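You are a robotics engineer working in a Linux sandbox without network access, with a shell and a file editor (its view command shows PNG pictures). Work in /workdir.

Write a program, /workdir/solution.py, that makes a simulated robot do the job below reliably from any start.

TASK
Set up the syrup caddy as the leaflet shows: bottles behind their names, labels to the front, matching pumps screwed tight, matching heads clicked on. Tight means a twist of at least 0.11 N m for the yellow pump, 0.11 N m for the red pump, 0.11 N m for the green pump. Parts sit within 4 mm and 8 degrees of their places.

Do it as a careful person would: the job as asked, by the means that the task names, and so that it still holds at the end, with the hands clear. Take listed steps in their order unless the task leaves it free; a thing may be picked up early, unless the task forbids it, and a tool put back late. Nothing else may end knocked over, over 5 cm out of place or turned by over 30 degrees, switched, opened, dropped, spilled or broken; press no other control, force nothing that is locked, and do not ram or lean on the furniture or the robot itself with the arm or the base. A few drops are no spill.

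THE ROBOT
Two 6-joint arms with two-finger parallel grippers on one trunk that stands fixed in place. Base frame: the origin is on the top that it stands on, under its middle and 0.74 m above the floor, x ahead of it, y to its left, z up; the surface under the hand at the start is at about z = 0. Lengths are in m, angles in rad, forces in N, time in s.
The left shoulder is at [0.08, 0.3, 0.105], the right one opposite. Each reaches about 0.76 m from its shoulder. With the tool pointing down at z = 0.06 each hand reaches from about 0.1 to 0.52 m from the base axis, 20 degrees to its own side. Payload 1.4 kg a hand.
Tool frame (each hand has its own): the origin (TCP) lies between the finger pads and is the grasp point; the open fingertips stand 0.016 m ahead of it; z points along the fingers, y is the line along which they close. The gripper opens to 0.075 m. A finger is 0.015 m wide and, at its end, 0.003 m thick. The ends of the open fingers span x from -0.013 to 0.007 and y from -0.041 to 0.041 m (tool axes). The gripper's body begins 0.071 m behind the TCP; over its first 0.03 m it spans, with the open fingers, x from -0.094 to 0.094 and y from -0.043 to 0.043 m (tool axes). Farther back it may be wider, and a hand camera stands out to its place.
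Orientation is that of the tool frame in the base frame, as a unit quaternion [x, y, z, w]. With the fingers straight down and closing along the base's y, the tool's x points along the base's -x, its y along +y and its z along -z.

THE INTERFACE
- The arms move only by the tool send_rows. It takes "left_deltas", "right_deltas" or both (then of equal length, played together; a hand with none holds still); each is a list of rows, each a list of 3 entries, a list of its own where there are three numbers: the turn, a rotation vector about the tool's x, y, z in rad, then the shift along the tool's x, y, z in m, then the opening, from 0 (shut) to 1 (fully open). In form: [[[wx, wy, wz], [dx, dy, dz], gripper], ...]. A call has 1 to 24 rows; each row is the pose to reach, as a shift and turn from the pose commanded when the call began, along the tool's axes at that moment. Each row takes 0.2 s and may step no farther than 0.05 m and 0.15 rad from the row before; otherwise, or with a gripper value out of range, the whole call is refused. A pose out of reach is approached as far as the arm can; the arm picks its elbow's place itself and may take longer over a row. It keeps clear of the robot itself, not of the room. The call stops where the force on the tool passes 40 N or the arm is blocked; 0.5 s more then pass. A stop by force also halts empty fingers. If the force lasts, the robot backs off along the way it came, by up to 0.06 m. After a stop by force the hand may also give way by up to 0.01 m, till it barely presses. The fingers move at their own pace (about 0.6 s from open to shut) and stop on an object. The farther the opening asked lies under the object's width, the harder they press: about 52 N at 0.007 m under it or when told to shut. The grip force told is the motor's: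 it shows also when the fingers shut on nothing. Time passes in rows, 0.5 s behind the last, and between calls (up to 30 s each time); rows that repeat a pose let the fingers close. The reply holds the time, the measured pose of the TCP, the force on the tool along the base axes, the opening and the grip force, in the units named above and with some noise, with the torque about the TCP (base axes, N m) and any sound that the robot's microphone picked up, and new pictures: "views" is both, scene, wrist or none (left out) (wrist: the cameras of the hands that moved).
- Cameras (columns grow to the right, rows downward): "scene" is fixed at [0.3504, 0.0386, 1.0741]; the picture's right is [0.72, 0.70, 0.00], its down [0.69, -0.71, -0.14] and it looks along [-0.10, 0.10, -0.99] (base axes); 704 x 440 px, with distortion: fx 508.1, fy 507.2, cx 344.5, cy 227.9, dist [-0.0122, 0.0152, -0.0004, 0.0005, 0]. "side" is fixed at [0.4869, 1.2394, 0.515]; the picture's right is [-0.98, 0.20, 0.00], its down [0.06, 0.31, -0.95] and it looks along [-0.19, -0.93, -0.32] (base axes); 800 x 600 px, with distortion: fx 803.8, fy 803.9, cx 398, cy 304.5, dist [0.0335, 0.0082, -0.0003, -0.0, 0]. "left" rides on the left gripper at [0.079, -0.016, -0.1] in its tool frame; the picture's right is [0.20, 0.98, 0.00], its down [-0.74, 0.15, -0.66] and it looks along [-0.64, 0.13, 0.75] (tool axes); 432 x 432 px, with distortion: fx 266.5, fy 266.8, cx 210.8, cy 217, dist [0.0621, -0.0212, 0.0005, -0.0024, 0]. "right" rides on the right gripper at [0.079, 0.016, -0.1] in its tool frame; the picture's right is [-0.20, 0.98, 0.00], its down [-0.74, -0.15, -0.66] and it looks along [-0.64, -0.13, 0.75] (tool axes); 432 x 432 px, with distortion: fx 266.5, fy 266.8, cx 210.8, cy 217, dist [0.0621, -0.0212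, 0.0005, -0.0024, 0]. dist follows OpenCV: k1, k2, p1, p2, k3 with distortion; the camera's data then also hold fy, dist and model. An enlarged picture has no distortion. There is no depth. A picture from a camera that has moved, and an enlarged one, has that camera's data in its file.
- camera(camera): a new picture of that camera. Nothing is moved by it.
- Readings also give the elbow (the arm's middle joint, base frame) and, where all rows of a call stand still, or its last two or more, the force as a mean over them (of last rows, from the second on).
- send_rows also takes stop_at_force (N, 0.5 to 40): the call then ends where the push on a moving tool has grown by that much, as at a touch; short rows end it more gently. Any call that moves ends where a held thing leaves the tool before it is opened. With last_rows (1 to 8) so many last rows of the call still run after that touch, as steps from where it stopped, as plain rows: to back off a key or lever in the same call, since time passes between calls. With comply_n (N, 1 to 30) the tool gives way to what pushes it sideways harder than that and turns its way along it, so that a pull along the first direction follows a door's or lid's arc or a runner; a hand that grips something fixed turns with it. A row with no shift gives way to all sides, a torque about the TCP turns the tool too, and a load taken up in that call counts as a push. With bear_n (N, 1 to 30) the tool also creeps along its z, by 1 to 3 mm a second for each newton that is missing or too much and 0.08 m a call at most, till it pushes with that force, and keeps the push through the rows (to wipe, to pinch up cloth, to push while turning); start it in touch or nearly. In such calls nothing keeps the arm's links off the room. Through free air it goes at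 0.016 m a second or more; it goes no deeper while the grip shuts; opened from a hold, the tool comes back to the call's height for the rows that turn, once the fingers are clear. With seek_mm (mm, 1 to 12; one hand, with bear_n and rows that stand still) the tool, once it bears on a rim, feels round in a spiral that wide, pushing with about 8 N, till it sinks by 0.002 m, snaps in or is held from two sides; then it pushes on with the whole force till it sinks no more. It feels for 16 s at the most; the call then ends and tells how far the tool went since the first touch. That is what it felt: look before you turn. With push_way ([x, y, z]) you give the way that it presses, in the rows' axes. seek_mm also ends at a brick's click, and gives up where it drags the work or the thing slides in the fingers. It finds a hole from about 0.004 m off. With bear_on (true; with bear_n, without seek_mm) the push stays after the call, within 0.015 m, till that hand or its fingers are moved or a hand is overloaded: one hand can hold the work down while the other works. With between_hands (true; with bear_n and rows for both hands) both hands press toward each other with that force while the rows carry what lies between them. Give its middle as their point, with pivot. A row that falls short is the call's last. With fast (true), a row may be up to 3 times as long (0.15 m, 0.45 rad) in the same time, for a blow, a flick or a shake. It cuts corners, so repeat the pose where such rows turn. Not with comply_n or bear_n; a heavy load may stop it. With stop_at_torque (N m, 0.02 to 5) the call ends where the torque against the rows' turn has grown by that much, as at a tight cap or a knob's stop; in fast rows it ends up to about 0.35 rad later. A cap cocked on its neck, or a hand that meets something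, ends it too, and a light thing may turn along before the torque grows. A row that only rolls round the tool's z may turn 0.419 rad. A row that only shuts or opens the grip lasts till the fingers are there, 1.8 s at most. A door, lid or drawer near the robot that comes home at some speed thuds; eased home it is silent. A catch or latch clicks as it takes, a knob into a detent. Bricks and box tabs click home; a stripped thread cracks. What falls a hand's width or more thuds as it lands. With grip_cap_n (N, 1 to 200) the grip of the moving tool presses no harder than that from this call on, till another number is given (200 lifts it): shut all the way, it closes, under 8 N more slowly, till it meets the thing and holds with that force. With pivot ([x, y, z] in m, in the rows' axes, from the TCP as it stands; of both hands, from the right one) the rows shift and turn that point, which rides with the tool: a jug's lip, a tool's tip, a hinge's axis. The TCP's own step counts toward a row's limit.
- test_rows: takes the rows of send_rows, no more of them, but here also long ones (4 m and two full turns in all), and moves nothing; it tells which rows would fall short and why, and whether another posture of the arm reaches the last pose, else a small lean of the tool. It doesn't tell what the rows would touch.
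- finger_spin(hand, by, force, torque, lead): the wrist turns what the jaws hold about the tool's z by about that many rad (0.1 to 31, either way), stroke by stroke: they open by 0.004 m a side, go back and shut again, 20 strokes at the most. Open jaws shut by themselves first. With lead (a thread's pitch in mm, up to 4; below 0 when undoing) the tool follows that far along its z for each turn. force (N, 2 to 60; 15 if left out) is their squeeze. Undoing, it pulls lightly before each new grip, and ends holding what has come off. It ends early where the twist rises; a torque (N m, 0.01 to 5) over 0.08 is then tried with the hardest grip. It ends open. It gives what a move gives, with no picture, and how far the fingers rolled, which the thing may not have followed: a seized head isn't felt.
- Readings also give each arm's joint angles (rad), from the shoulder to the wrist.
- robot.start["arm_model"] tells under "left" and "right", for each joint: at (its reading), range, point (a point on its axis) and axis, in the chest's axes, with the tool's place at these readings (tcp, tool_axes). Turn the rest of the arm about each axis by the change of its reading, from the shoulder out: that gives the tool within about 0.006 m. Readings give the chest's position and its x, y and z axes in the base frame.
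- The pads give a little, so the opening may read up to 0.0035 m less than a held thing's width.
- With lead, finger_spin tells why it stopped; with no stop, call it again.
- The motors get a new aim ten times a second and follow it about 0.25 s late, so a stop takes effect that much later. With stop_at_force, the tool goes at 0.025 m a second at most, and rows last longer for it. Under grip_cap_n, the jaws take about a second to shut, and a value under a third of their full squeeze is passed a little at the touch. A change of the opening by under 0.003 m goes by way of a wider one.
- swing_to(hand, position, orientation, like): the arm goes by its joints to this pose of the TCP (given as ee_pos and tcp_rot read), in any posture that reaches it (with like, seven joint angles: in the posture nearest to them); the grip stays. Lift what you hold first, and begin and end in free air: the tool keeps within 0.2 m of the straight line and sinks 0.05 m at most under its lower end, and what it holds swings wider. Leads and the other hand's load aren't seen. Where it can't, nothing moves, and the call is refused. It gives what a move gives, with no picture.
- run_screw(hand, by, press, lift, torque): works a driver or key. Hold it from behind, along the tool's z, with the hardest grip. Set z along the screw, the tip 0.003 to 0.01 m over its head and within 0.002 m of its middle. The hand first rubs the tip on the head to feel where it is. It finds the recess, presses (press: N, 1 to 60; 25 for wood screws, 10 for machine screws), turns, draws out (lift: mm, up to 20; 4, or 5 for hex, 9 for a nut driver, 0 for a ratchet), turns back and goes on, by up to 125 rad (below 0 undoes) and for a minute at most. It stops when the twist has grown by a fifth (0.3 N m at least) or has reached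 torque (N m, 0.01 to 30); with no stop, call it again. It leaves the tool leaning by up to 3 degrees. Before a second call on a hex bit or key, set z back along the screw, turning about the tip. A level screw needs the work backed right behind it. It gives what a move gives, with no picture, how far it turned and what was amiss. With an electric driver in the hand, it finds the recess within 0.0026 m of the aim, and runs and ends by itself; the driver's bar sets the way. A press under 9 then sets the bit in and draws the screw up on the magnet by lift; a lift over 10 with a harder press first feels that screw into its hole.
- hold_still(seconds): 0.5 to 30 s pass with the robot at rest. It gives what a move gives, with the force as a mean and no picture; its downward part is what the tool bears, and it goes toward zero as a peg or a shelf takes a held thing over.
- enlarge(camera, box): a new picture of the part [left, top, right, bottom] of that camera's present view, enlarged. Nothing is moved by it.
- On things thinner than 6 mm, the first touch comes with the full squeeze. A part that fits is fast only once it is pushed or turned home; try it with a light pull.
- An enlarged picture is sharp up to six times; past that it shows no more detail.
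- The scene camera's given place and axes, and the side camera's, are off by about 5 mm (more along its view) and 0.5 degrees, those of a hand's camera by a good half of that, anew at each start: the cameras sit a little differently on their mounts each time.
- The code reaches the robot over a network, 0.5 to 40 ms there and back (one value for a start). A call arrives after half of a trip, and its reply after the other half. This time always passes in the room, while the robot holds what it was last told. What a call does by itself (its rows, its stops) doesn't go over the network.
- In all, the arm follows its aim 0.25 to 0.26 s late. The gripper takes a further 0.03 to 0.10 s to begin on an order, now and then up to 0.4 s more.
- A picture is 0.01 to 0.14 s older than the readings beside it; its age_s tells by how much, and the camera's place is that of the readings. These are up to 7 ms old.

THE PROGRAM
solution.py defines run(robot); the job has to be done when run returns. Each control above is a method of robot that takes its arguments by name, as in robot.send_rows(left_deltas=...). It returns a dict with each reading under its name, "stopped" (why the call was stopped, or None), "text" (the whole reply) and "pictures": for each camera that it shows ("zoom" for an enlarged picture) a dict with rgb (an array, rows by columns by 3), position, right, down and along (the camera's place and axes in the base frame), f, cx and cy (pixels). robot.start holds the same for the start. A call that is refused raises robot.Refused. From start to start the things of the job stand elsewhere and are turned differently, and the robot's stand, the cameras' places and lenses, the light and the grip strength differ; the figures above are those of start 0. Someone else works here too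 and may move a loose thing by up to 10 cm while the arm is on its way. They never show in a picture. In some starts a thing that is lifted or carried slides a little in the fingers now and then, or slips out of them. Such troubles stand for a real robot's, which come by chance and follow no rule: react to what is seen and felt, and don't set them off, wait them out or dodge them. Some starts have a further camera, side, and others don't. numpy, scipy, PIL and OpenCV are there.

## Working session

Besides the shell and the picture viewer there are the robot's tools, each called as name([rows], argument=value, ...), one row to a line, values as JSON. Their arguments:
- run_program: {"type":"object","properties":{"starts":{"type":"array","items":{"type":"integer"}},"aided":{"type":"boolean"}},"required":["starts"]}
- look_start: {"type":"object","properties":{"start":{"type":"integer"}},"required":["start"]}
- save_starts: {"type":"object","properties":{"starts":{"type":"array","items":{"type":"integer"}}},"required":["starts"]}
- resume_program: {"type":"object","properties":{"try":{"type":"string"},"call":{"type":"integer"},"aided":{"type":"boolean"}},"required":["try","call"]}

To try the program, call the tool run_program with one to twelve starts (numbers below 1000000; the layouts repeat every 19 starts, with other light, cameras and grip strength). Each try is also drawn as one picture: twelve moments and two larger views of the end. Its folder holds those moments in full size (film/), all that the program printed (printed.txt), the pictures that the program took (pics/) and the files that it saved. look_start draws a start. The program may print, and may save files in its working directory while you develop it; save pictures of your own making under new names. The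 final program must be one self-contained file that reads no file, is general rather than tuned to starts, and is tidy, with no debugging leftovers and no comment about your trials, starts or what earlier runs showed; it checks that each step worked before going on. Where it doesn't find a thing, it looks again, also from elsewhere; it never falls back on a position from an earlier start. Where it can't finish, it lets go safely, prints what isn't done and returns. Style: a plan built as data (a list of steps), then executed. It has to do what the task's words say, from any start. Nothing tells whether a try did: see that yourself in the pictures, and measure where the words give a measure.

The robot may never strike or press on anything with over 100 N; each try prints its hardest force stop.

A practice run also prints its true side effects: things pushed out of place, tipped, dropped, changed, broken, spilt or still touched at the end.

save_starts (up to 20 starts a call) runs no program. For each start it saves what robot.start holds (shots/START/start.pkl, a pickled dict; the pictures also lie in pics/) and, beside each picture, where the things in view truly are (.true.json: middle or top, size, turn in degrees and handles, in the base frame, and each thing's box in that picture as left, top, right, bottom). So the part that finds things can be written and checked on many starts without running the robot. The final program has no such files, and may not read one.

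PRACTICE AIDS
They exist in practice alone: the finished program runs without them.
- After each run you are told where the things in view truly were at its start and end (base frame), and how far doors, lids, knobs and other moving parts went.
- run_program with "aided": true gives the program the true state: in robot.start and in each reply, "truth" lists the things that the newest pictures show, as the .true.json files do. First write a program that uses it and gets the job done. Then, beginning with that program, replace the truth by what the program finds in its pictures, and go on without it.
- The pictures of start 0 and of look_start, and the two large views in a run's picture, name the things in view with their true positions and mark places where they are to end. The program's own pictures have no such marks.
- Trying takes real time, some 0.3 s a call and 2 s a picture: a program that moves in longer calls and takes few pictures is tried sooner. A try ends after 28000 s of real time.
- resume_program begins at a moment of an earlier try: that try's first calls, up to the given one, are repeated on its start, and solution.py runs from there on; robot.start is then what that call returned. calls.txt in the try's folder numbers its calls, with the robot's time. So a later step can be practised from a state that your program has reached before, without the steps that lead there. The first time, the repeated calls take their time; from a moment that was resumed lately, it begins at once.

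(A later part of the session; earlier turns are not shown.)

```bash
cd /workdir/dev; cat src/40_arm.py src/50_paths.py
```

```text
# ---------------------------------------------------------------- the arms

SHOULDERS = {'left': (0.06, 0.3, 0.105), 'right': (0.06, -0.3, 0.105)}
JOINT_AXES = (2, 1, 1, 1, 0, 2)
JOINT_PLACES = ((0, 0, 0), (0.02, 0, 0), (0, 0, 0.264), (0.245, 0, 0.06), (0, 0, -0.074), (0, 0, 0))
JOINT_ZEROS = np.array([0, 0, 90, 90, 0, 0]) * DEG
LOWEST = np.array([-2.58, -1.535, 0.035, -1.535, -1.535, -2.059])
HIGHEST = np.array([2.58, 2.059, 3.054, 1.535, 1.535, 2.059])
TOOL = pose(np.diag([-1.0, 1.0, -1.0]), (-0.044, 0, -0.1663))
FULL_OPENING = 0.075
STICKING = np.array([0.18, 0.55, 0.45, 0.22, 0.32, 0.18]) * DEG
SAGGING = np.array([0.15, 0.4, 0.4, 0.3, 0.3, 0.15]) * DEG
STIFFNESS = np.array([80, 80, 80, 10, 10, 10.0])
JOINT_OFFSETS = np.array([0.6, 0.8, 0.8, 3.0, 3.0, 3.5]) * DEG
JOINT_PLAY = np.array([0.15, 0.15, 0.15, 0.25, 0.25, 0.25]) * DEG


def link_frames(shoulder, q):
    """The frames of the six links and of the tool, for one posture or many."""
    frames = [shoulder]
    for joint, (axis, at) in enumerate(zip(JOINT_AXES, JOINT_PLACES)):
        frames.append(frames[-1] @ pose(rot(axis, q[..., joint] - JOINT_ZEROS[joint]), at))
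    return frames[1:] + [frames[-1] @ TOOL]


def solve_joints(shoulder, tool):
    """The posture with the elbow up that puts the tool there; not a number where it is too far."""
    wrist = inv(shoulder) @ tool @ inv(TOOL)
    x, y, z = np.moveaxis(wrist[..., :3, 3], -1, 0)
    heading = np.arctan2(y, x)
    R = rot(2, -heading) @ wrist[..., :3, :3]
    pitch = np.arctan2(R[..., 0, 2], R[..., 2, 2])
    out, up = np.hypot(x, y) - 0.02 + 0.074 * np.sin(pitch), z + 0.074 * np.cos(pitch)
    upper, fore = 0.264, np.hypot(0.245, 0.06)
    cosine = (out ** 2 + up ** 2 - upper ** 2 - fore ** 2) / (2 * upper * fore)
    bend = np.where(abs(cosine) < 0.97, np.arccos(np.clip(cosine, -1, 1)), np.nan)
    lift = np.arctan2(out, up) - np.arctan2(fore * np.sin(bend), upper + fore * np.cos(bend))
    elbow = bend + np.arctan2(0.06, 0.245)
    return np.stack([heading, lift, elbow, pitch + np.pi - lift - elbow, np.arcsin(np.clip(-R[..., 1, 2], -1, 1)),
                     np.arctan2(R[..., 1, 0], R[..., 1, 1])], -1)


def slack(q):
    """How far a posture keeps from the joints' ends."""
    return np.nan_to_num(np.minimum(q - LOWEST, HIGHEST - q).min(-1), nan=-1.0)


def tool_pose(p, yaw, tilt):
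    """Fingers down, closing level and across the heading yaw, and tilted forward along it."""
    return pose(rot(2, yaw) @ rot(1, -np.asarray(tilt)) @ TOOL[:3, :3], p)


class Trouble(Exception):
    """A step can't go on as planned."""


class Lead:
    """How far each motor's aim has to lie beyond its joint: a sag that drifts, and friction along the way it turns."""

    def __init__(self):
        self.parts, self.way = np.c_[np.zeros(6), STICKING], np.zeros(6)
        self.P = np.c_[SAGGING, 0.3 * STICKING][:, :, None] ** 2 * np.eye(2)

    def ahead(self, step):
        self.way = np.where(abs(step) > 0.0005, np.sign(step), self.way)
        self.P[:, 0, 0] += SAGGING ** 2 * norm(step)
        return self.parts[:, 0] + self.parts[:, 1] * self.way

    def load(self):
        self.P[:, 0, 0] += (2 * SAGGING) ** 2

    def learn(self, lead):
        H = np.c_[np.ones(6), self.way]
        PH = np.einsum('jab,jb->ja', self.P, H)
        gain = PH / ((PH * H).sum(1) + (0.12 * STICKING) ** 2 + (1 - abs(self.way)) * STICKING ** 2)[:, None]
        self.parts += gain * (lead - (self.parts * H).sum(1))[:, None]
        self.parts = np.clip(self.parts, np.c_[np.full(6, -0.05), 0.3 * STICKING], np.c_[np.full(6, 0.05), 2.5 * STICKING])
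        self.P -= gain[:, :, None] * PH[:, None]
        self.P += np.c_[0.1 * SAGGING, 0.04 * STICKING][:, :, None] ** 2 * np.eye(2)


class Arm(Body):
    """One arm. As a body it is the true tool frame: the joint readings plus the errors learnt from pictures."""

    def __init__(self, robot, hand, belief):
        self.robot, self.hand, self.belief = robot, hand, belief
        self.home, self.side = shift(SHOULDERS[hand]), 1 if hand == 'left' else -1
        self.parent, self.errors, self.q = Body(self.home), np.zeros(12), None
        self.lead, self.asked, self.gap, self.heard = Lead(), FULL_OPENING, None, ''
        self.camera, self.fingers = Body(), Thing('fingers', parts=[])
        belief.reset(self.parent, spread(6, 4, 0.5, 0.3))
        belief.reset(self, np.eye(12))
        self.read(robot.start)
        self.forget_errors()
        self.aim = self.nominal(self.q)
        belief.put(self.camera, self, inv(self.aim) @ View(robot.start['pictures'][hand]).told, spread(2.5, 2.5, 0.35, 0.35))
        belief.put(self.fingers, self, np.eye(4), spread(0.2, 0.2, 0.3, 0.3))

    def forget_errors(self):
        self.belief.reset(self, np.diag(np.r_[JOINT_OFFSETS, JOINT_PLAY] ** 2))
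        self.correct(-self.errors)

    def frames(self, q):
        return link_frames(self.parent.at, q + self.errors[:6] + self.errors[6:])

    def joints(self, tool):
        return solve_joints(self.parent.at, tool) - self.errors[:6] - self.errors[6:]

    def eased(self, tools):
        """Postures for these poses, with the fingers tipped outward as far as the wrist needs it."""
        x, y, _ = (tools[:, :3, 3] - self.home[:3, 3]).T
        heading = rot(2, np.arctan2(y, x))[:, None]
        tipped = heading @ rot(1, -np.arange(0, 45) * DEG) @ np.swapaxes(heading, -1, -2) @ tools[:, None, :3, :3]
        q = self.joints(pose(tipped, tools[:, None, :3, 3]))
        return q[np.arange(len(q)), (slack(q) > 0.03).argmax(1)]

    def nominal(self, q):
        return link_frames(self.home, q)[-1]

    def jacobian(self, q):
        *links, tool = self.frames(q)
        axes = np.array([frame[:3, axis] for frame, axis in zip(links, JOINT_AXES)])
        return np.c_[np.cross(axes, [tool[:3, 3] - frame[:3, 3] for frame in links]), axes].T

    def effect(self):
        return np.tile(self.jacobian(self.q), 2)

    def correct(self, error):
        self.errors = self.errors + error
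        self.local = link_frames(np.eye(4), self.q + self.errors[:6] + self.errors[6:])[-1]

    def links(self):
        frames = self.frames(self.q)
        return [Thing(kind, local=frames[k]) for kind, k in (('upper arm', 1), ('forearm', 2), ('wrist', 3), ('hand', 6))]

    def read(self, reply):
        """Take over the readings of a reply."""
        a = reply[f'{self.hand}_joint angles']
        q = np.array([-self.side * a[0], a[1], a[3], a[4], self.side * (a[5] - np.pi / 2), self.side * a[6]])
        finer = solve_joints(self.home, pose(self.nominal(q)[:3, :3], reply[f'{self.hand}_ee_pos']))
        q = finer if abs(finer - q).max() < 0.02 else q
        if self.q is not None:
            kept = np.exp(-norm(q - self.q) / 0.8)
            self.errors[6:] *= kept
            self.belief.fade(self.belief.rows[self][6:], kept, np.diag((1 - kept ** 2) * JOINT_PLAY ** 2))
        self.q, self.reply = q, reply
        self.correct(0)
        if reply[f'{self.hand}_opening'] != self.gap:
            self.gap = reply[f'{self.hand}_opening']
            self.fingers.parts = fingers(self.gap)

    def send(self, aims, **options):
        """One call with these motor poses as its rows."""
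        steps = inv(self.aim) @ aims
        rows = [[Rotation.from_matrix(step[:3, :3]).as_rotvec().tolist(), step[:3, 3].tolist(),
                 float(np.clip(self.asked / FULL_OPENING, 0, 1))] for step in steps]
        self.read(self.robot.send_rows(**{f'{self.hand}_deltas': rows}, **options))
        self.aim = self.nominal(self.q) if self.reply['stopped'] else aims[-1]
        self.heard += ' '.join(line for line in self.reply['text'].split('\n') if line.startswith('heard'))
        if 'out of reach' in self.reply['text']:
            self.rest()
            raise Trouble(f'the {self.hand} arm fell short of a pose')
        return self.reply

    def call(self, name, **options):
        """One of the robot's own moves; afterwards the aim has to be set anew."""
        self.read(getattr(self.robot, name)(hand=self.hand, **options))
        return self.reply

    def rest(self):
        """Set the aim to where the hand is, after a call that has left it unknown."""
        self.aim = self.nominal(np.clip(self.q + self.lead.parts[:, 0], LOWEST + 0.01, HIGHEST - 0.01))
        self.call('swing_to', position=self.aim[:3, 3].tolist(),
                  orientation=Rotation.from_matrix(self.aim[:3, :3]).as_quat().tolist())
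        self.lead.way = np.zeros(6)

    def grip(self, opening, **options):
        self.asked = opening
        self.lead.load()
        return self.send(self.aim[None], **options)

    def pace(self, path, step):
        """Postures along a path, a row's length apart, with a gentle start and end."""
        tools = self.nominal(path)
        turns = Rotation.from_matrix(tools[1:, :3, :3] @ np.swapaxes(tools[:-1, :3, :3], 1, 2)).magnitude()
        lengths = np.maximum(norm(np.diff(tools[:, :3, 3], axis=0), axis=1) / step, turns / min(0.11, 6 * step))
        passed = np.r_[0, np.cumsum(np.maximum(lengths, abs(np.diff(path, axis=0)).max(1) / 0.16) + 1e-9)]
        count = int(passed[-1] + 2) if passed[-1] > 0.5 else 1
        speeds = np.minimum(1, np.minimum(np.arange(count) + 0.7, count - np.arange(count) - 0.3) / 1.2)
        marks = np.cumsum(speeds) / speeds.sum() * passed[-1]
        return np.stack([np.interp(marks, passed, path[:, joint]) for joint in range(6)], -1)

    def follow(self, path, step=0.03, free=True, **options):
        """Move through these postures, leading each joint by its sag and by its friction."""
        corners = np.vstack([self.q, path])
        if not np.isfinite(corners).all():
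            raise Trouble(f'the {self.hand} arm does not reach that far')
        path = np.vstack([corners[:1]] + [np.linspace(a, b, int(abs(b - a).max() / 0.03) + 2)[1:]
                                          for a, b in zip(corners, corners[1:])])
        before, aims, self.heard = self.q, [self.aim], ''
        for q in self.pace(path, step):
            command, before = np.clip(q + self.lead.ahead(q - before), LOWEST + 0.002, HIGHEST - 0.002), q
            aims.extend(between(aims[-1], self.nominal(command), 0.048, 0.145))
        aims = np.array(aims[1:] + aims[-1:] * 4)
        for first in range(0, len(aims), 24):
            if self.send(aims[first:first + 24], **options)['stopped']:
                raise Trouble(f'the {self.hand} arm was stopped: {self.reply["stopped"]}')
        if free:
            self.lead.learn(command - self.q)

    def straining(self, q, force):
        """The posture to ask for so that the tool, held at q, pushes straight down with this force."""
        return q - force * self.jacobian(q)[2] / STIFFNESS

    def settle(self, goal, within=0.0006, body=None):
        """Creep up on a pose of the tool, or of what it holds."""
        body = body or self
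        for _ in range(4):
            miss = twist(body.at, goal)
            if max(norm(miss[:3]), 0.05 * norm(miss[3:])) < within:
                break
            self.follow(self.joints(goal @ inv(body.at) @ self.at)[None])


# ---------------------------------------------------------------- keeping clear, and finding paths

def beads(*lines):
    """Spheres (x, y, z, radius; mm) strung along lines, each given by its two ends and their number."""
    return np.vstack([np.linspace(a, b, count) for a, b, count in lines]) * MM


FINGER_BEADS = beads(((5, 1.5, 14.5, 1.5), (2, 5, -22, 5), 6), ((-5, 1.5, 14.5, 1.5), (-35, 4, -22, 4), 6),
                     ((-1, 8, -32, 8), (-4, 13, -48, 13), 2), ((-42, 5, -32, 6), (-84, 10, -54, 9), 4),
                     ((-14, 4, -8, 4), (-32, 11, -46, 11), 3))
LINK_BEADS = {
    1: beads(((0, 0, 0.0, 46), (0, 0, 264, 46), 5)),
    2: beads(((40, 0, 60, 42), (245, 0, 60, 42), 5)),
    3: beads(((0, 0, 0, 42), (0, 0, -74, 38), 3), ((40, 0, -74, 36), (72, 0, -74, 37), 2)),
    6: beads(*[((x, -48, -71, 16), (x, 48, -71, 16), 5) for x in (-80, -55, -30, -4)],
             ((-44, 0, -112, 33), (-44, 0, -140, 33), 2), ((-80, 0, -100, 20), (-80, 0, -110, 20), 1),
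             ((0, 0, -122, 14), (60, 0, -110, 20), 4)),
}
CAMERA_BEAD = beads(((0, 0, -8, 24), (0, 0, -8, 24), 1))
LOAD_BEADS = {
    'bottle': beads(*[((x, y, 8, 8), (x, y, 83, 8), 6) for x in (-17.5, 0, 17.5) for y in (-17.5, 0, 17.5) if x or y],
                    ((0, 0, 108, 17), (0, 0, 108, 17), 1)),
    'pump': beads(((0, 0, -89, 3), (0, 0, -26, 3), 10), ((0, 0, -15, 8), (0, 0, -7, 8), 2),
                  *[((x, y, 6, 6), (x, y, 14, 6), 2) for x, y in ((-11, 0), (11, 0), (0, -11), (0, 11))]),
    'head': beads(((0, 0, 11, 11), (0, 0, 11, 11), 1), ((0, -16, 16, 4), (0, -32, 16, 4), 3)),
}
FAR = 0.05
FLATTEST = 100 * DEG


class Room:
    """What one arm, with its opening and its load, has to keep clear of."""

    def __init__(self, arm, things, opening, load=None, hold=None, floor=0.0):
        self.arm, self.floor = arm, floor
        self.things = [(inv(thing.at), thing.solids()) for thing in things]
        jaw = FINGER_BEADS + [0, opening / 2, 0, 0]
        hand = [LINK_BEADS[6], jaw, jaw * [1, -1, 1, 1], self.carried(arm.camera.local, CAMERA_BEAD)]
        if load is not None:
            hand.append(self.carried(hold, LOAD_BEADS[load.kind]))
        self.beads = {**LINK_BEADS, 6: np.vstack(hand)}
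        self.radii = np.concatenate([spheres[:, 3] for spheres in self.beads.values()])

    @staticmethod
    def carried(at, spheres):
        return np.c_[place(at, spheres[:, :3]), spheres[:, 3]]

    def clearance(self, q):
        """The least gap, up to FAR, in each of these postures; below zero also where the joints can't do it."""
        gaps, able = np.full(len(q), -1.0), (slack(q) > 0) & (q[:, 1:4].sum(1) > FLATTEST)
        if not able.any():
            return gaps
        frames = self.arm.frames(q[able])
        centres = np.concatenate([place(frames[k], spheres[:, :3]) for k, spheres in self.beads.items()], 1)
        points, radii = centres.reshape(-1, 3), np.tile(self.radii, len(centres))
        free = points[:, 2] - radii - self.floor
        for back, solids in self.things:
            local = place(back, points)
            for solid in solids:
                near = np.flatnonzero((abs(local - solid.centre) < solid.half + 0.046 + FAR).all(1))
                if len(near):
                    free[near] = np.minimum(free[near], solid.distance(local[near]) - radii[near])
        hand = len(self.beads[6])
        own = place(inv(frames[1]), centres[:, -hand:])
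        own[..., 2] -= np.clip(own[..., 2], 0, 0.264)
        base = centres[:, -hand:] - self.arm.home[:3, 3]
        base[..., 2] = np.maximum(base[..., 2], 0)
        body = np.minimum(norm(own, axis=-1), norm(base, axis=-1)) - self.radii[-hand:] - 0.05
        gaps[able] = np.minimum(np.minimum(free.reshape(len(centres), -1).min(1), 3 * body.min(1)), FAR)
        return gaps


def find_path(room, start, goal, postures, bounds, scale, margin, rounds=400):
    """Postures along a clear way between two points of some space, or None.

    postures turns points into joint angles; scale turns their differences into metres, roughly.
    """
    ends = np.array([start, goal])
    given = np.maximum(room.clearance(postures(ends)), -0.02) - 0.001
    random = np.random.default_rng(0)

    def line(a, b):
        return np.linspace(a, b, int(norm((b - a) * scale) / 0.008) + 2)

    def clear(a, b):
        """The part of the line from a toward b that is clear."""
        points = line(a, b)
        needed = np.minimum((given + 0.3 * np.maximum(norm((points[:, None] - ends) * scale, axis=-1) - 0.01, 0)).min(1), margin)
        for first in range(0, len(points), 24):
            bad = np.flatnonzero(room.clearance(postures(points[first:first + 24])) < needed[first:first + 24])
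            if len(bad):
                return points[:first + bad[0]], False
        return points, True

    def grow(tree, toward):
        nearest = min(tree, key=lambda branch: norm((branch[-1] - toward) * scale))
        points, whole = clear(nearest[-1], toward)
        if len(points) > 2 or whole:
            tree.append(nearest + [points[-1] if whole else points[int(0.8 * (len(points) - 1))]])
        return whole

    trees = [[start]], [[goal]]
    met = grow(trees[0], goal) and grow(trees[1], goal)
    for turn in range(rounds):
        if met:
            break
        mine, other = trees[turn % 2], trees[1 - turn % 2]
        count, wild = len(mine), random.uniform(*bounds)
        grow(mine, ends[turn % 2] + (wild - ends[turn % 2]) * random.choice([0.15, 0.4, 1, 1]))
        met = len(mine) > count and grow(other, mine[-1][-1])
    if not met:
        return None
    way = trees[0][-1] + trees[1][-1][-2::-1]
    for _ in range(40 * (len(way) > 3)):
        points = np.vstack([line(a, b)[:-1] for a, b in zip(way, way[1:])] + [goal])
        legs = np.concatenate([np.full(len(line(a, b)) - 1, k) for k, (a, b) in enumerate(zip(way, way[1:]))] + [[len(way) - 2]])
        i, j = np.sort(random.integers(0, len(points), 2))
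        if legs[i] < legs[j] and clear(points[i], points[j])[1]:
            way = way[:legs[i] + 1] + [points[i], points[j]] + way[legs[j] + 1:]
    return postures(np.vstack([line(a, b) for a, b in zip(way, way[1:])]))


def joint_path(room, start, goal, margin, rounds=400):
    """A way from one posture to another."""
    low, high = np.minimum(start, goal), np.maximum(start, goal)
    bounds = (np.minimum(low, [low[0] - 0.4, -0.9, 0.7, 0.2, -0.3, low[5] - 0.5]),
              np.maximum(high, [high[0] + 0.4, 0.6, 1.9, 1.5, 0.3, high[5] + 0.5]))
    return find_path(room, start, goal, lambda q: q, bounds, np.array([0.35, 0.35, 0.35, 0.25, 0.17, 0.12]), margin, rounds)


def load_path(room, thing, hold, start, goal, margin, rounds=400):
    """A way for a held thing. A bottle stays upright; its points are heading, reach, height and twist."""
    arm, foot = room.arm, room.arm.home[:3, 3] * [1, 1, 0]
    ends = arm.joints(np.array([start, goal]) @ inv(hold))
    if slack(ends[1]) < 0 or np.isnan(ends).any():
        return None
    if thing.kind != 'bottle':
        return joint_path(room, *ends, margin, rounds)

    def postures(points):
        heading, reach, height, turn = points.T
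        spots = foot + np.c_[reach * np.cos(heading), reach * np.sin(heading), height]
        return arm.joints(upright(spots, heading + turn - across) @ inv(hold))

    def point(at):
        x, y, z = at[:3, 3] - foot
        return np.array([np.arctan2(y, x), np.hypot(x, y), z, wrap(yaw_of(at) + across - np.arctan2(y, x))])

    across = np.arctan2(-hold[1, 0], hold[1, 1])
    ends = np.array([point(start), point(goal)])
    low, high = ends.min(0), ends.max(0)
    bounds = [low[0] - 0.4, 0.14, low[2], -2.0], [high[0] + 0.4, high[1] + 0.06, high[2] + 0.1, 2.0]
    return find_path(room, *ends, postures, bounds, np.array([0.35, 1, 1, 0.12]), margin, rounds)
```

```bash
cd /workdir/dev; cat src/60_world.py src/65_survey.py src/70_grasps.py
```

```text
# ---------------------------------------------------------------- the table as the robot knows it

MET = 0.45
ENOUGH_POINTS = 10
MARGIN = 0.018
PARKED = np.array([1.2, -0.5, 1.5, 1.3, 0, 0])


SEATS = {'bottle': spread(1.5, 0.5, 0.4, 2), 'pump': spread(0.6, 1.5, 1.5, 0.01), 'head': spread(0.6, 1.5, 2, 3)}
ON_TABLE = spread(2.5, 0.2, 0.2, 3)


def drift(thing):
    """How a thing may have shifted unnoticed: in the fingers, on its seat or on the table."""
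    if isinstance(thing.parent, Arm):
        rolls = {'bottle': (0.6, 4, 0.6), 'pump': (1.5, 5, 1.5), 'head': (2, 5, 5)}[thing.kind]
        pads = lever(thing.local[:3, 3])
        return pads @ np.diag(np.r_[np.array([2.5, 0.3, 3]) * MM, np.array(rolls) * DEG] ** 2) @ pads.T
    return 2 * (ON_TABLE if thing.parent is None and thing.kind != 'pump' else SEATS[thing.kind])


class World:
    """The arms, the cameras and the things, and the ways to look at them and to get about between them."""

    def __init__(self, robot):
        self.robot, self.belief, self.things = robot, Belief(), {}
        self.arms = [Arm(robot, hand, self.belief) for hand in SHOULDERS]
        self.overview = View(robot.start['pictures']['scene'])
        self.scene = Body(self.overview.told)
        self.belief.reset(self.scene, spread(5, 8, 0.6, 0.6))
        self.fixtures = [Thing('post', local=np.eye(4)), Thing('pole', local=pose(rot(1, -19.2 * DEG), (-0.01, 0, 0.12)))]
        self.random, self.trained, self.done = np.random.default_rng(1), set(), set()
        self.slots, self.plates, self.faces = {}, np.full((2, 3), -1), {}

    def add(self, thing, covariance):
        """Take up a thing that was found; what was known of it before no longer counts."""
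        known = self.things.setdefault(thing.name, thing)
        self.belief.put(known, None, thing.at, covariance)
        self.forget(known)

    def forget(self, thing):
        self.done = {(act, name) for act, name in self.done if name != thing.name}
        self.faces[thing.name] = np.full(4, np.nan)

    def lose(self, thing):
        self.belief.put(thing, None, thing.at, ON_TABLE)
        self.forget(thing)
        del self.things[thing.name]

    def turn_frame(self, thing, angle):
        """Call another side of a symmetric thing its front; nothing moves by it."""
        turn = pose(rot(2, angle))
        thing.local = thing.local @ turn
        for other in self.things.values():
            if other.parent is thing:
                other.local = turn.T @ other.local

    def need(self, name):
        if name not in self.things:
            raise Trouble(f'the {name} has not been found')
        return self.things[name]

    def load_of(self, arm):
        return next((thing for thing in self.things.values() if thing.parent is arm), None)

    def nearest_arm(self, thing):
        return min(self.arms, key=lambda arm: norm(thing.at[:2, 3] - arm.home[:2, 3]))

    def room(self, arm, opening, without=(), **more):
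        things = [thing for thing in self.things.values() if thing not in without and not thing.rides_on(arm)]
        for other in self.arms:
            if other is not arm:
                things += other.links() + [Thing('foot', local=shift(other.home[:3, 3] * [1, 1, 0]))]
        return Room(arm, things + self.fixtures, opening, **more)

    def free_spots(self, thing, later):
        """Places on the table, amid the things and the arms' feet, with room around them now and later."""
        standing = [other for world in (self, later) for other in world.things.values() if other.name != thing.name]
        planes = ConvexHull([body.at[:2, 3] for body in standing + [arm.parent for arm in self.arms]]).equations
        spots = np.mgrid[0:0.6:0.035, -0.6:0.6:0.035, 0:1].reshape(3, -1).T
        spots = spots[(spots[:, :2] @ planes[:, :2].T + planes[:, 2]).max(1) < 0.05]
        for arm in self.arms:
            spots = spots[norm(spots[:, :2] - arm.home[:2, 3], axis=1) > 0.14]
        for other in standing + self.fixtures:
            for solid in other.solids():
                spots = spots[solid.distance(place(inv(other.at), spots + 0.01 * UP)) > 0.055]
        return spots

    def travel(self, arm, goal, opening):
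        """Take the empty hand to a posture."""
        if abs(goal - arm.q).max() > 0.01 or opening != arm.asked:
            room = self.room(arm, max(opening, arm.gap))
            unsure = np.sqrt(np.linalg.eigvalsh(self.belief.doubt([arm])[:3, :3]).max())
            for margin in (min(MARGIN + unsure, 0.04), MARGIN, MARGIN / 3):
                path = joint_path(room, arm.q, goal, margin)
                if path is not None:
                    break
            else:
                raise Trouble('there is no clear way for the hand')
            arm.asked = opening
            arm.follow(path)

    def park(self, arm, heading=PARKED[0]):
        self.travel(arm, np.r_[arm.side * heading, PARKED[1:]], FULL_OPENING)

    def make_ready(self, arm):
        """Park the other arm and, the first time, learn this arm's errors from a few looks in different postures."""
        for other in self.arms:
            if other is not arm:
                self.park(other)
        if arm in self.trained:
            return
        mark = min((self.need('caddy'), self.need('stand')), key=lambda t: norm(t.at[:2, 3] - arm.home[:2, 3]))
        top, sightings = mark.solids()[0], 0
        points = place(mark.at, top.centre + top.half * [[-0.8, 0, 1.1], [0, 0, 1.1], [0.8, 0, 1.1]])
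        for turn in (0.0, 1.2, -1.2, 0.6, -0.6):
            posture = self.viewpoint(arm, points, near=0.22, far=0.3, turn=turn)
            if posture is not None and sightings < 3:
                self.travel(arm, posture, FULL_OPENING)
                sightings += mark in self.look(arm, focus=place(arm.at, np.array([[0, -0.045, 0.02], [0, 0.045, -0.02]])))
        if sightings < 2:
            arm.forget_errors()
            raise Trouble(f'the {arm.hand} hand does not see the {mark.name}')
        self.trained.add(arm)

    def enlarge(self, name, view, camera, points, most):
        """An enlarged view around these points, if that gains anything."""
        pixels = np.clip(view.pixels(camera, points), 0, view.size)
        share = np.clip((np.ptp(pixels, axis=0) / view.size).max() * 1.15 + 0.04, 1 / most, 1)
        if share > 0.75:
            return []
        size = share * view.size
        corner = np.clip((pixels.min(0) + pixels.max(0) - size) / 2, 0, view.size - size)
        box = np.r_[corner, corner + size].round().astype(int).tolist()
        return [View(self.robot.enlarge(camera=name, box=box)['pictures']['zoom'])]

    def observe(self, eye, views, things, blockers, reach):
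        """Fit the things to the views and learn from those that are where they were thought to be."""
        things = list(things)
        while things:
            others = [thing for thing in self.things.values() if thing not in things] + blockers
            fit = Fit(views, eye.at, things, self.belief.doubt([eye, *things]), others, reach)
            met = [thing for thing in things if fit.support[thing.name] >= MET]
            if met == things:
                self.belief.learn([eye, *things], fit.nudges, fit.covariance)
                break
            things = met
        return things

    def track(self, eye, views, thing, blockers, reach):
        """Like observe, for a thing that may have shifted; it is taken to have done so only if that fits clearly better."""
        others, doubt = [other for other in self.things.values() if other is not thing] + blockers, self.belief.doubt([eye, thing])
        still = Fit(views, eye.at, [thing], doubt, others, reach)
        wider, apart = doubt.copy(), np.c_[-lever(thing.at[:3, 3] - eye.at[:3, 3]), np.eye(6)]
        wider[6:, 6:] += thing.effect() @ drift(thing) @ thing.effect().T
        view = sharpest_view(views, eye.at, place(thing.at, thing.solids()[0].middle[None])[0])
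        guesses = likely_poses(view, eye.at, thing, others, [thing.at], apart @ wider @ apart.T)
        fine = 0.0012 / norm(thing.at[:3, 3] - eye.at[:3, 3]) + 1.5 / view.f
        shifted = [Fit(views, eye.at, [thing], wider, others, fine, guess) for guess in guesses]
        fit = max([still] + shifted, key=lambda fit: fit.merit + 0.07 * (fit is still))
        if fit.support[thing.name] < MET:
            return []
        if fit is not still:
            self.belief.loosen(thing, drift(thing))
        self.belief.learn([eye, thing], fit.nudges, fit.covariance)
        return [thing]

    def in_view(self, eye, view, things, blockers):
        """Those things of which the view should show enough."""
        seen, camera = [], eye.at
        for thing in things:
            if (thing.at[:3, 3] - camera[:3, 3]) @ camera[:3, 2] > 0.03:
                others = [other for other in self.things.values() if other is not thing] + blockers
                points = thing.outline(camera[:3, 3], 0.003, others)[0]
                if view.inside(view.pixels(camera, points), 4).sum() >= ENOUGH_POINTS:
                    seen.append(thing)
        return seen

    def look(self, arm, watched=(), focus=None):
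        """Look with a hand's camera, closer at the focus points; gives the things that were seen in their places."""
        view = View(self.robot.camera(camera=arm.hand)['pictures'][arm.hand])
        blockers = self.fixtures + [link for other in self.arms if other is not arm for link in other.links()]
        parts = [thing for thing in self.things.values() if thing.kind != 'leaflet']
        for thing in parts:
            self.belief.loosen(thing, spread(0.1, 0.05, 0.03, 0.05) * (6 if thing.parent is arm else 1))
        things = self.in_view(arm.camera, view, parts, blockers + [arm.fingers])
        standing = [thing for thing in things if not thing.rides_on(arm)]
        unsure = np.sqrt(np.linalg.eigvalsh(self.belief.doubt([arm.camera])[3:, 3:]).max())
        if standing and unsure > 0.9 * DEG:
            reach = min(4 * unsure, 0.16)
            camera = aim_camera(view, arm.camera.at, standing, blockers + [arm.fingers], reach, 0.7 * reach)
            self.belief.turn(arm.camera, twist(arm.camera.at, camera)[3:], np.mean([t.at[:3, 3] for t in standing], 0))
        views = [view] + (self.enlarge(arm.hand, view, arm.camera.at, focus, 3) if focus is not None else [])
        seen = self.observe(arm.camera, views, [t for t in things if t not in watched] + [arm.fingers], blockers, 0.05)
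        for thing in watched:
            seen += self.track(arm.camera, views, thing, blockers + [arm.fingers], 0.05)
        for thing in seen:
            others = [other for other in self.things.values() if other is not thing] + blockers + [arm.fingers]
            if thing.kind == 'bottle' and thing.parent is not arm:
                scores = [label_score(views, arm.camera.at, thing, face, others) for face in range(4)]
                self.faces[thing.name] = np.fmax(self.faces[thing.name], scores)
            elif thing.kind == 'caddy':
                plates = np.array([plate_colours(views, arm.camera.at, thing, side, others) for side in range(2)])
                self.plates = np.where(plates < 0, self.plates, plates)
        return seen

    def viewpoint(self, arm, points, normals=None, near=0.16, far=0.26, turn=None):
        """A clear posture, not far from the present one, whose camera sees many of these points (facing it)."""
        count, middle = 1500, points.mean(0)
        heading = np.arctan2(*(middle - arm.home[:3, 3])[1::-1])
        yaws = heading + (self.random.uniform(-2.0, 2.0, count) if turn is None else turn + self.random.normal(0, 0.2, count))
        tools = tool_pose(np.zeros(3), yaws, self.random.uniform(-10, 45, count) * DEG)
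        tipped = rot(2, heading) @ rot(1, -self.random.uniform(0, 30, count) * DEG) @ rot(2, -heading)
        tools = pose(tipped) @ tools
        rays = unit(self.random.normal([-0.33, 0, 0.94], [0.08, 0.15, 0], (count, 3)))
        target = arm.camera.local[:3, 3] + rays * self.random.uniform(near, far, (count, 1))
        tools[:, :3, 3] = middle - np.einsum('nij,nj->ni', tools[:, :3, :3], target)
        q = arm.joints(tools)
        eyes = (tools @ arm.camera.local)[:, :3, 3]
        facing = np.ones((count, len(points))) if normals is None else \
            np.clip(((unit(eyes[:, None] - points) * normals).sum(-1) - 0.2) / 0.25, 0, 1)
        effort = 0.1 * norm(np.nan_to_num(q - arm.q) * [2, 1, 1, 1, 1, 0.4], axis=1)
        order = np.argsort(effort - facing.mean(1))
        order = order[slack(q[order]) > 0.04][:300]
        order = order[self.room(arm, FULL_OPENING).clearance(q[order]) > 0.03][:40]
        if not len(order):
            return None
        things = list(self.things.values()) + self.fixtures
        shares = np.array([(facing[k] * ~hidden(eyes[k], points, things, 0.0)).mean() for k in order])
        best = (shares - effort[order]).argmax()
        return q[order[best]] if shares[best] > 0 else None


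# ---------------------------------------------------------------- finding the things

NAMES = ['leaflet', 'caddy', 'stand'] + [f'{colour} {kind}' for kind in ('bottle', 'pump', 'head') for colour in COLOURS]


def scene_views(world):
    """The scene camera's picture, and the same made sharper from enlarged parts."""
    view, parts = View(world.robot.camera(camera='scene')['pictures']['scene']), []
    reach = view.pixels(world.scene.at, np.mgrid[0:0.61:0.03, -0.6:0.61:0.03, 0:1].reshape(3, -1).T)
    for cell in np.ndindex(3, 3):
        low, high = view.size * cell // 3, view.size * np.add(cell, 1) // 3
        if ((reach >= low) & (reach < high)).all(1).any():
            parts.append(View(world.robot.enlarge(camera='scene', box=np.r_[low, high].tolist())['pictures']['zoom']))
    return view, view.patched(parts, 3)


# ---------------------------------------------------------------- choosing how to take and to set down

class Handling:
    """How a kind of thing is held: its grasps (tool poses in the thing's frame) and the heights that go with them."""

    def __init__(self, yaws, tilts, height, depth, width, opening, hover, lift, drop):
        yaws, tilts = (np.ravel(grid) * DEG for grid in np.meshgrid(yaws, tilts))
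        self.grasps = tool_pose(height * UP, yaws, tilts) @ shift(0, 0, -depth)
        self.costs = 0.6 * abs(tilts) + 0.8 * abs(wrap(yaws, np.pi / 2))
        self.width, self.opening, self.hover, self.lift, self.drop = width, opening, hover, lift, drop


HANDLING = {
    'bottle': Handling([0, 90, 180, 270], [-20, -10, 0, 10, 20, 30, 40], height=0.078, depth=0.0, width=0.05,
                       opening=0.068, hover=0.075, lift=0.015, drop=0.04),
    'pump': Handling([0], [10, 15, 20, 25, 30, 35, 40, 45, 50], height=0.0135, depth=0.008, width=0.0346,
                     opening=0.052, hover=0.04, lift=0.104, drop=0.112),
    'head': Handling([55, 66, 78, 90, 102, 114, 125, -108, -90, -72], [-35, -25, -15, -7, 0, 8, 14, 20, 30, 40],
                     height=0.0125, depth=0.008, width=0.024, opening=0.044, hover=0.04, lift=0.015, drop=0.018),
}
COLLAR_GRASPS = tool_pose(0.0118 * UP, 0.0, np.array([0, 8, 16, 24]) * DEG) @ shift(0, 0, -0.008)


def spun(at, step=15):
    """A round thing's pose in all its turns."""
    return at @ pose(rot(2, np.arange(0, 360, step) * DEG))


def rate(world, arm, thing, grasps, poses, height):
    """The cost of each grasp with the thing at each pose and up to that height over it; infinite if it can't be."""
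    room = world.room(arm, HANDLING[thing.kind].opening, without=[thing])
    tools = (poses[None] @ grasps[:, None]).reshape(-1, 4, 4)
    lifts = np.r_[0, np.linspace(0.006, height, int(height / 0.04) + 2)]
    q = arm.joints(raised(tools[:, None], lifts))
    spare = slack(q).min(1)
    gaps, able = np.full(len(tools), FAR), spare > 0.035
    for k, lift in enumerate(lifts):
        gaps[able] = np.minimum(gaps[able], room.clearance(q[able, k]) + 0.006 * (lift == 0))
        able &= gaps > 0.0055
    costs = 2 * (1 - np.minimum(gaps / 0.016, 1)) ** 2 + (1 - np.clip(spare / 0.2, 0, 1)) ** 2 \
        + 0.1 * abs(q[:, 0, 5]) + 0.5 * abs(q[:, 0, 4])
    return np.where(able, costs, np.inf).reshape(len(grasps), len(poses))


class Move:
    """One arm takes the thing from source to target with one grasp."""

    def __init__(self, arm, grasp, source, target, lift, drop, cost):
        self.arm, self.grasp, self.source, self.target = arm, grasp, source, target
        self.lift, self.drop, self.cost = lift, drop, cost


def approach(arm, tool, height):
    """Postures from the tool's pose straight up to that height."""
    return arm.eased(raised(tool, np.linspace(0, height, int(height / 0.004) + 2)))


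def workable(world, thing, move):
    """Whether the hand gets down to the thing, and the thing from there to its target."""
    arm, handling, hold = move.arm, HANDLING[thing.kind], inv(move.grasp)
    room = world.room(arm, handling.opening, without=[thing])
    for at in (move.source, move.target):
        if room.clearance(approach(arm, at @ move.grasp, handling.hover)[2:]).min() < 0.004:
            return False
    room = world.room(arm, handling.width, without=[thing], load=thing, hold=hold)
    ends = raised(move.source, move.lift), raised(move.target, move.drop)
    return load_path(room, thing, hold, *ends, MARGIN / 2, 120) is not None


def direct_move(world, thing, sources, targets, lift, drop):
    """The best move from one of the sources to one of the targets, or None."""
    handling, moves = HANDLING[thing.kind], []
    for arm in world.arms:
        setting = rate(world, arm, thing, handling.grasps, targets, drop)
        able = np.isfinite(setting.min(1))
        taking = rate(world, arm, thing, handling.grasps[able], sources, lift)
        far = 4 * norm(targets[0, :2, 3] - arm.home[:2, 3])
        for grasp, cost, take, put in zip(handling.grasps[able], handling.costs[able], taking, setting[able]):
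            moves.append(Move(arm, grasp, sources[take.argmin()], targets[put.argmin()], lift, drop,
                              take.min() + put.min() + cost + far))
    return first_workable(world, thing, moves)


def first_workable(world, thing, moves):
    moves = sorted((move for move in moves if np.isfinite(move.cost)), key=lambda move: move.cost + 0.1 * world.random.random())
    return next((move for move in moves[:6] if workable(world, thing, move)), None)


def detour(world, thing, sources, targets, lift, drop, later=None):
    """The best move to a free spot from which the target can be reached, now or in a later world; or None."""
    handling, later = HANDLING[thing.kind], later or world
    spots = world.free_spots(thing, later)
    poses = (pose(p=spots)[:, None] @ spun(np.eye(4), 30)).reshape(-1, 4, 4)
    onward, moves = np.full(len(poses), np.inf), []
    for arm in world.arms:
        ending = rate(later, arm, thing, handling.grasps, targets, drop).min(1) + handling.costs
        ending += 4 * norm(targets[0, :2, 3] - arm.home[:2, 3])
        for k in [k for k in np.argsort(ending)[:4] if np.isfinite(ending[k])]:
            onward = np.minimum(onward, ending[k] + rate(later, arm, thing, handling.grasps[[k]], poses, handling.lift)[0])
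    onward += 1.5 * norm(poses[:, :2, 3] - sources[0, :2, 3], axis=1)
    best = np.argsort(onward)[:min(160, np.isfinite(onward).sum())]
    for arm in world.arms if len(best) else []:
        taking = rate(world, arm, thing, handling.grasps, sources, lift)
        starting = taking.min(1) + 0.5 * handling.costs
        for k in [k for k in np.argsort(starting)[:12] if np.isfinite(starting[k])]:
            costs = starting[k] + rate(world, arm, thing, handling.grasps[[k]], poses[best], handling.lift)[0] + onward[best]
            moves.append(Move(arm, handling.grasps[k], sources[taking[k].argmin()], poses[best[costs.argmin()]], lift,
                              handling.lift, costs.min()))
    return first_workable(world, thing, moves)
```

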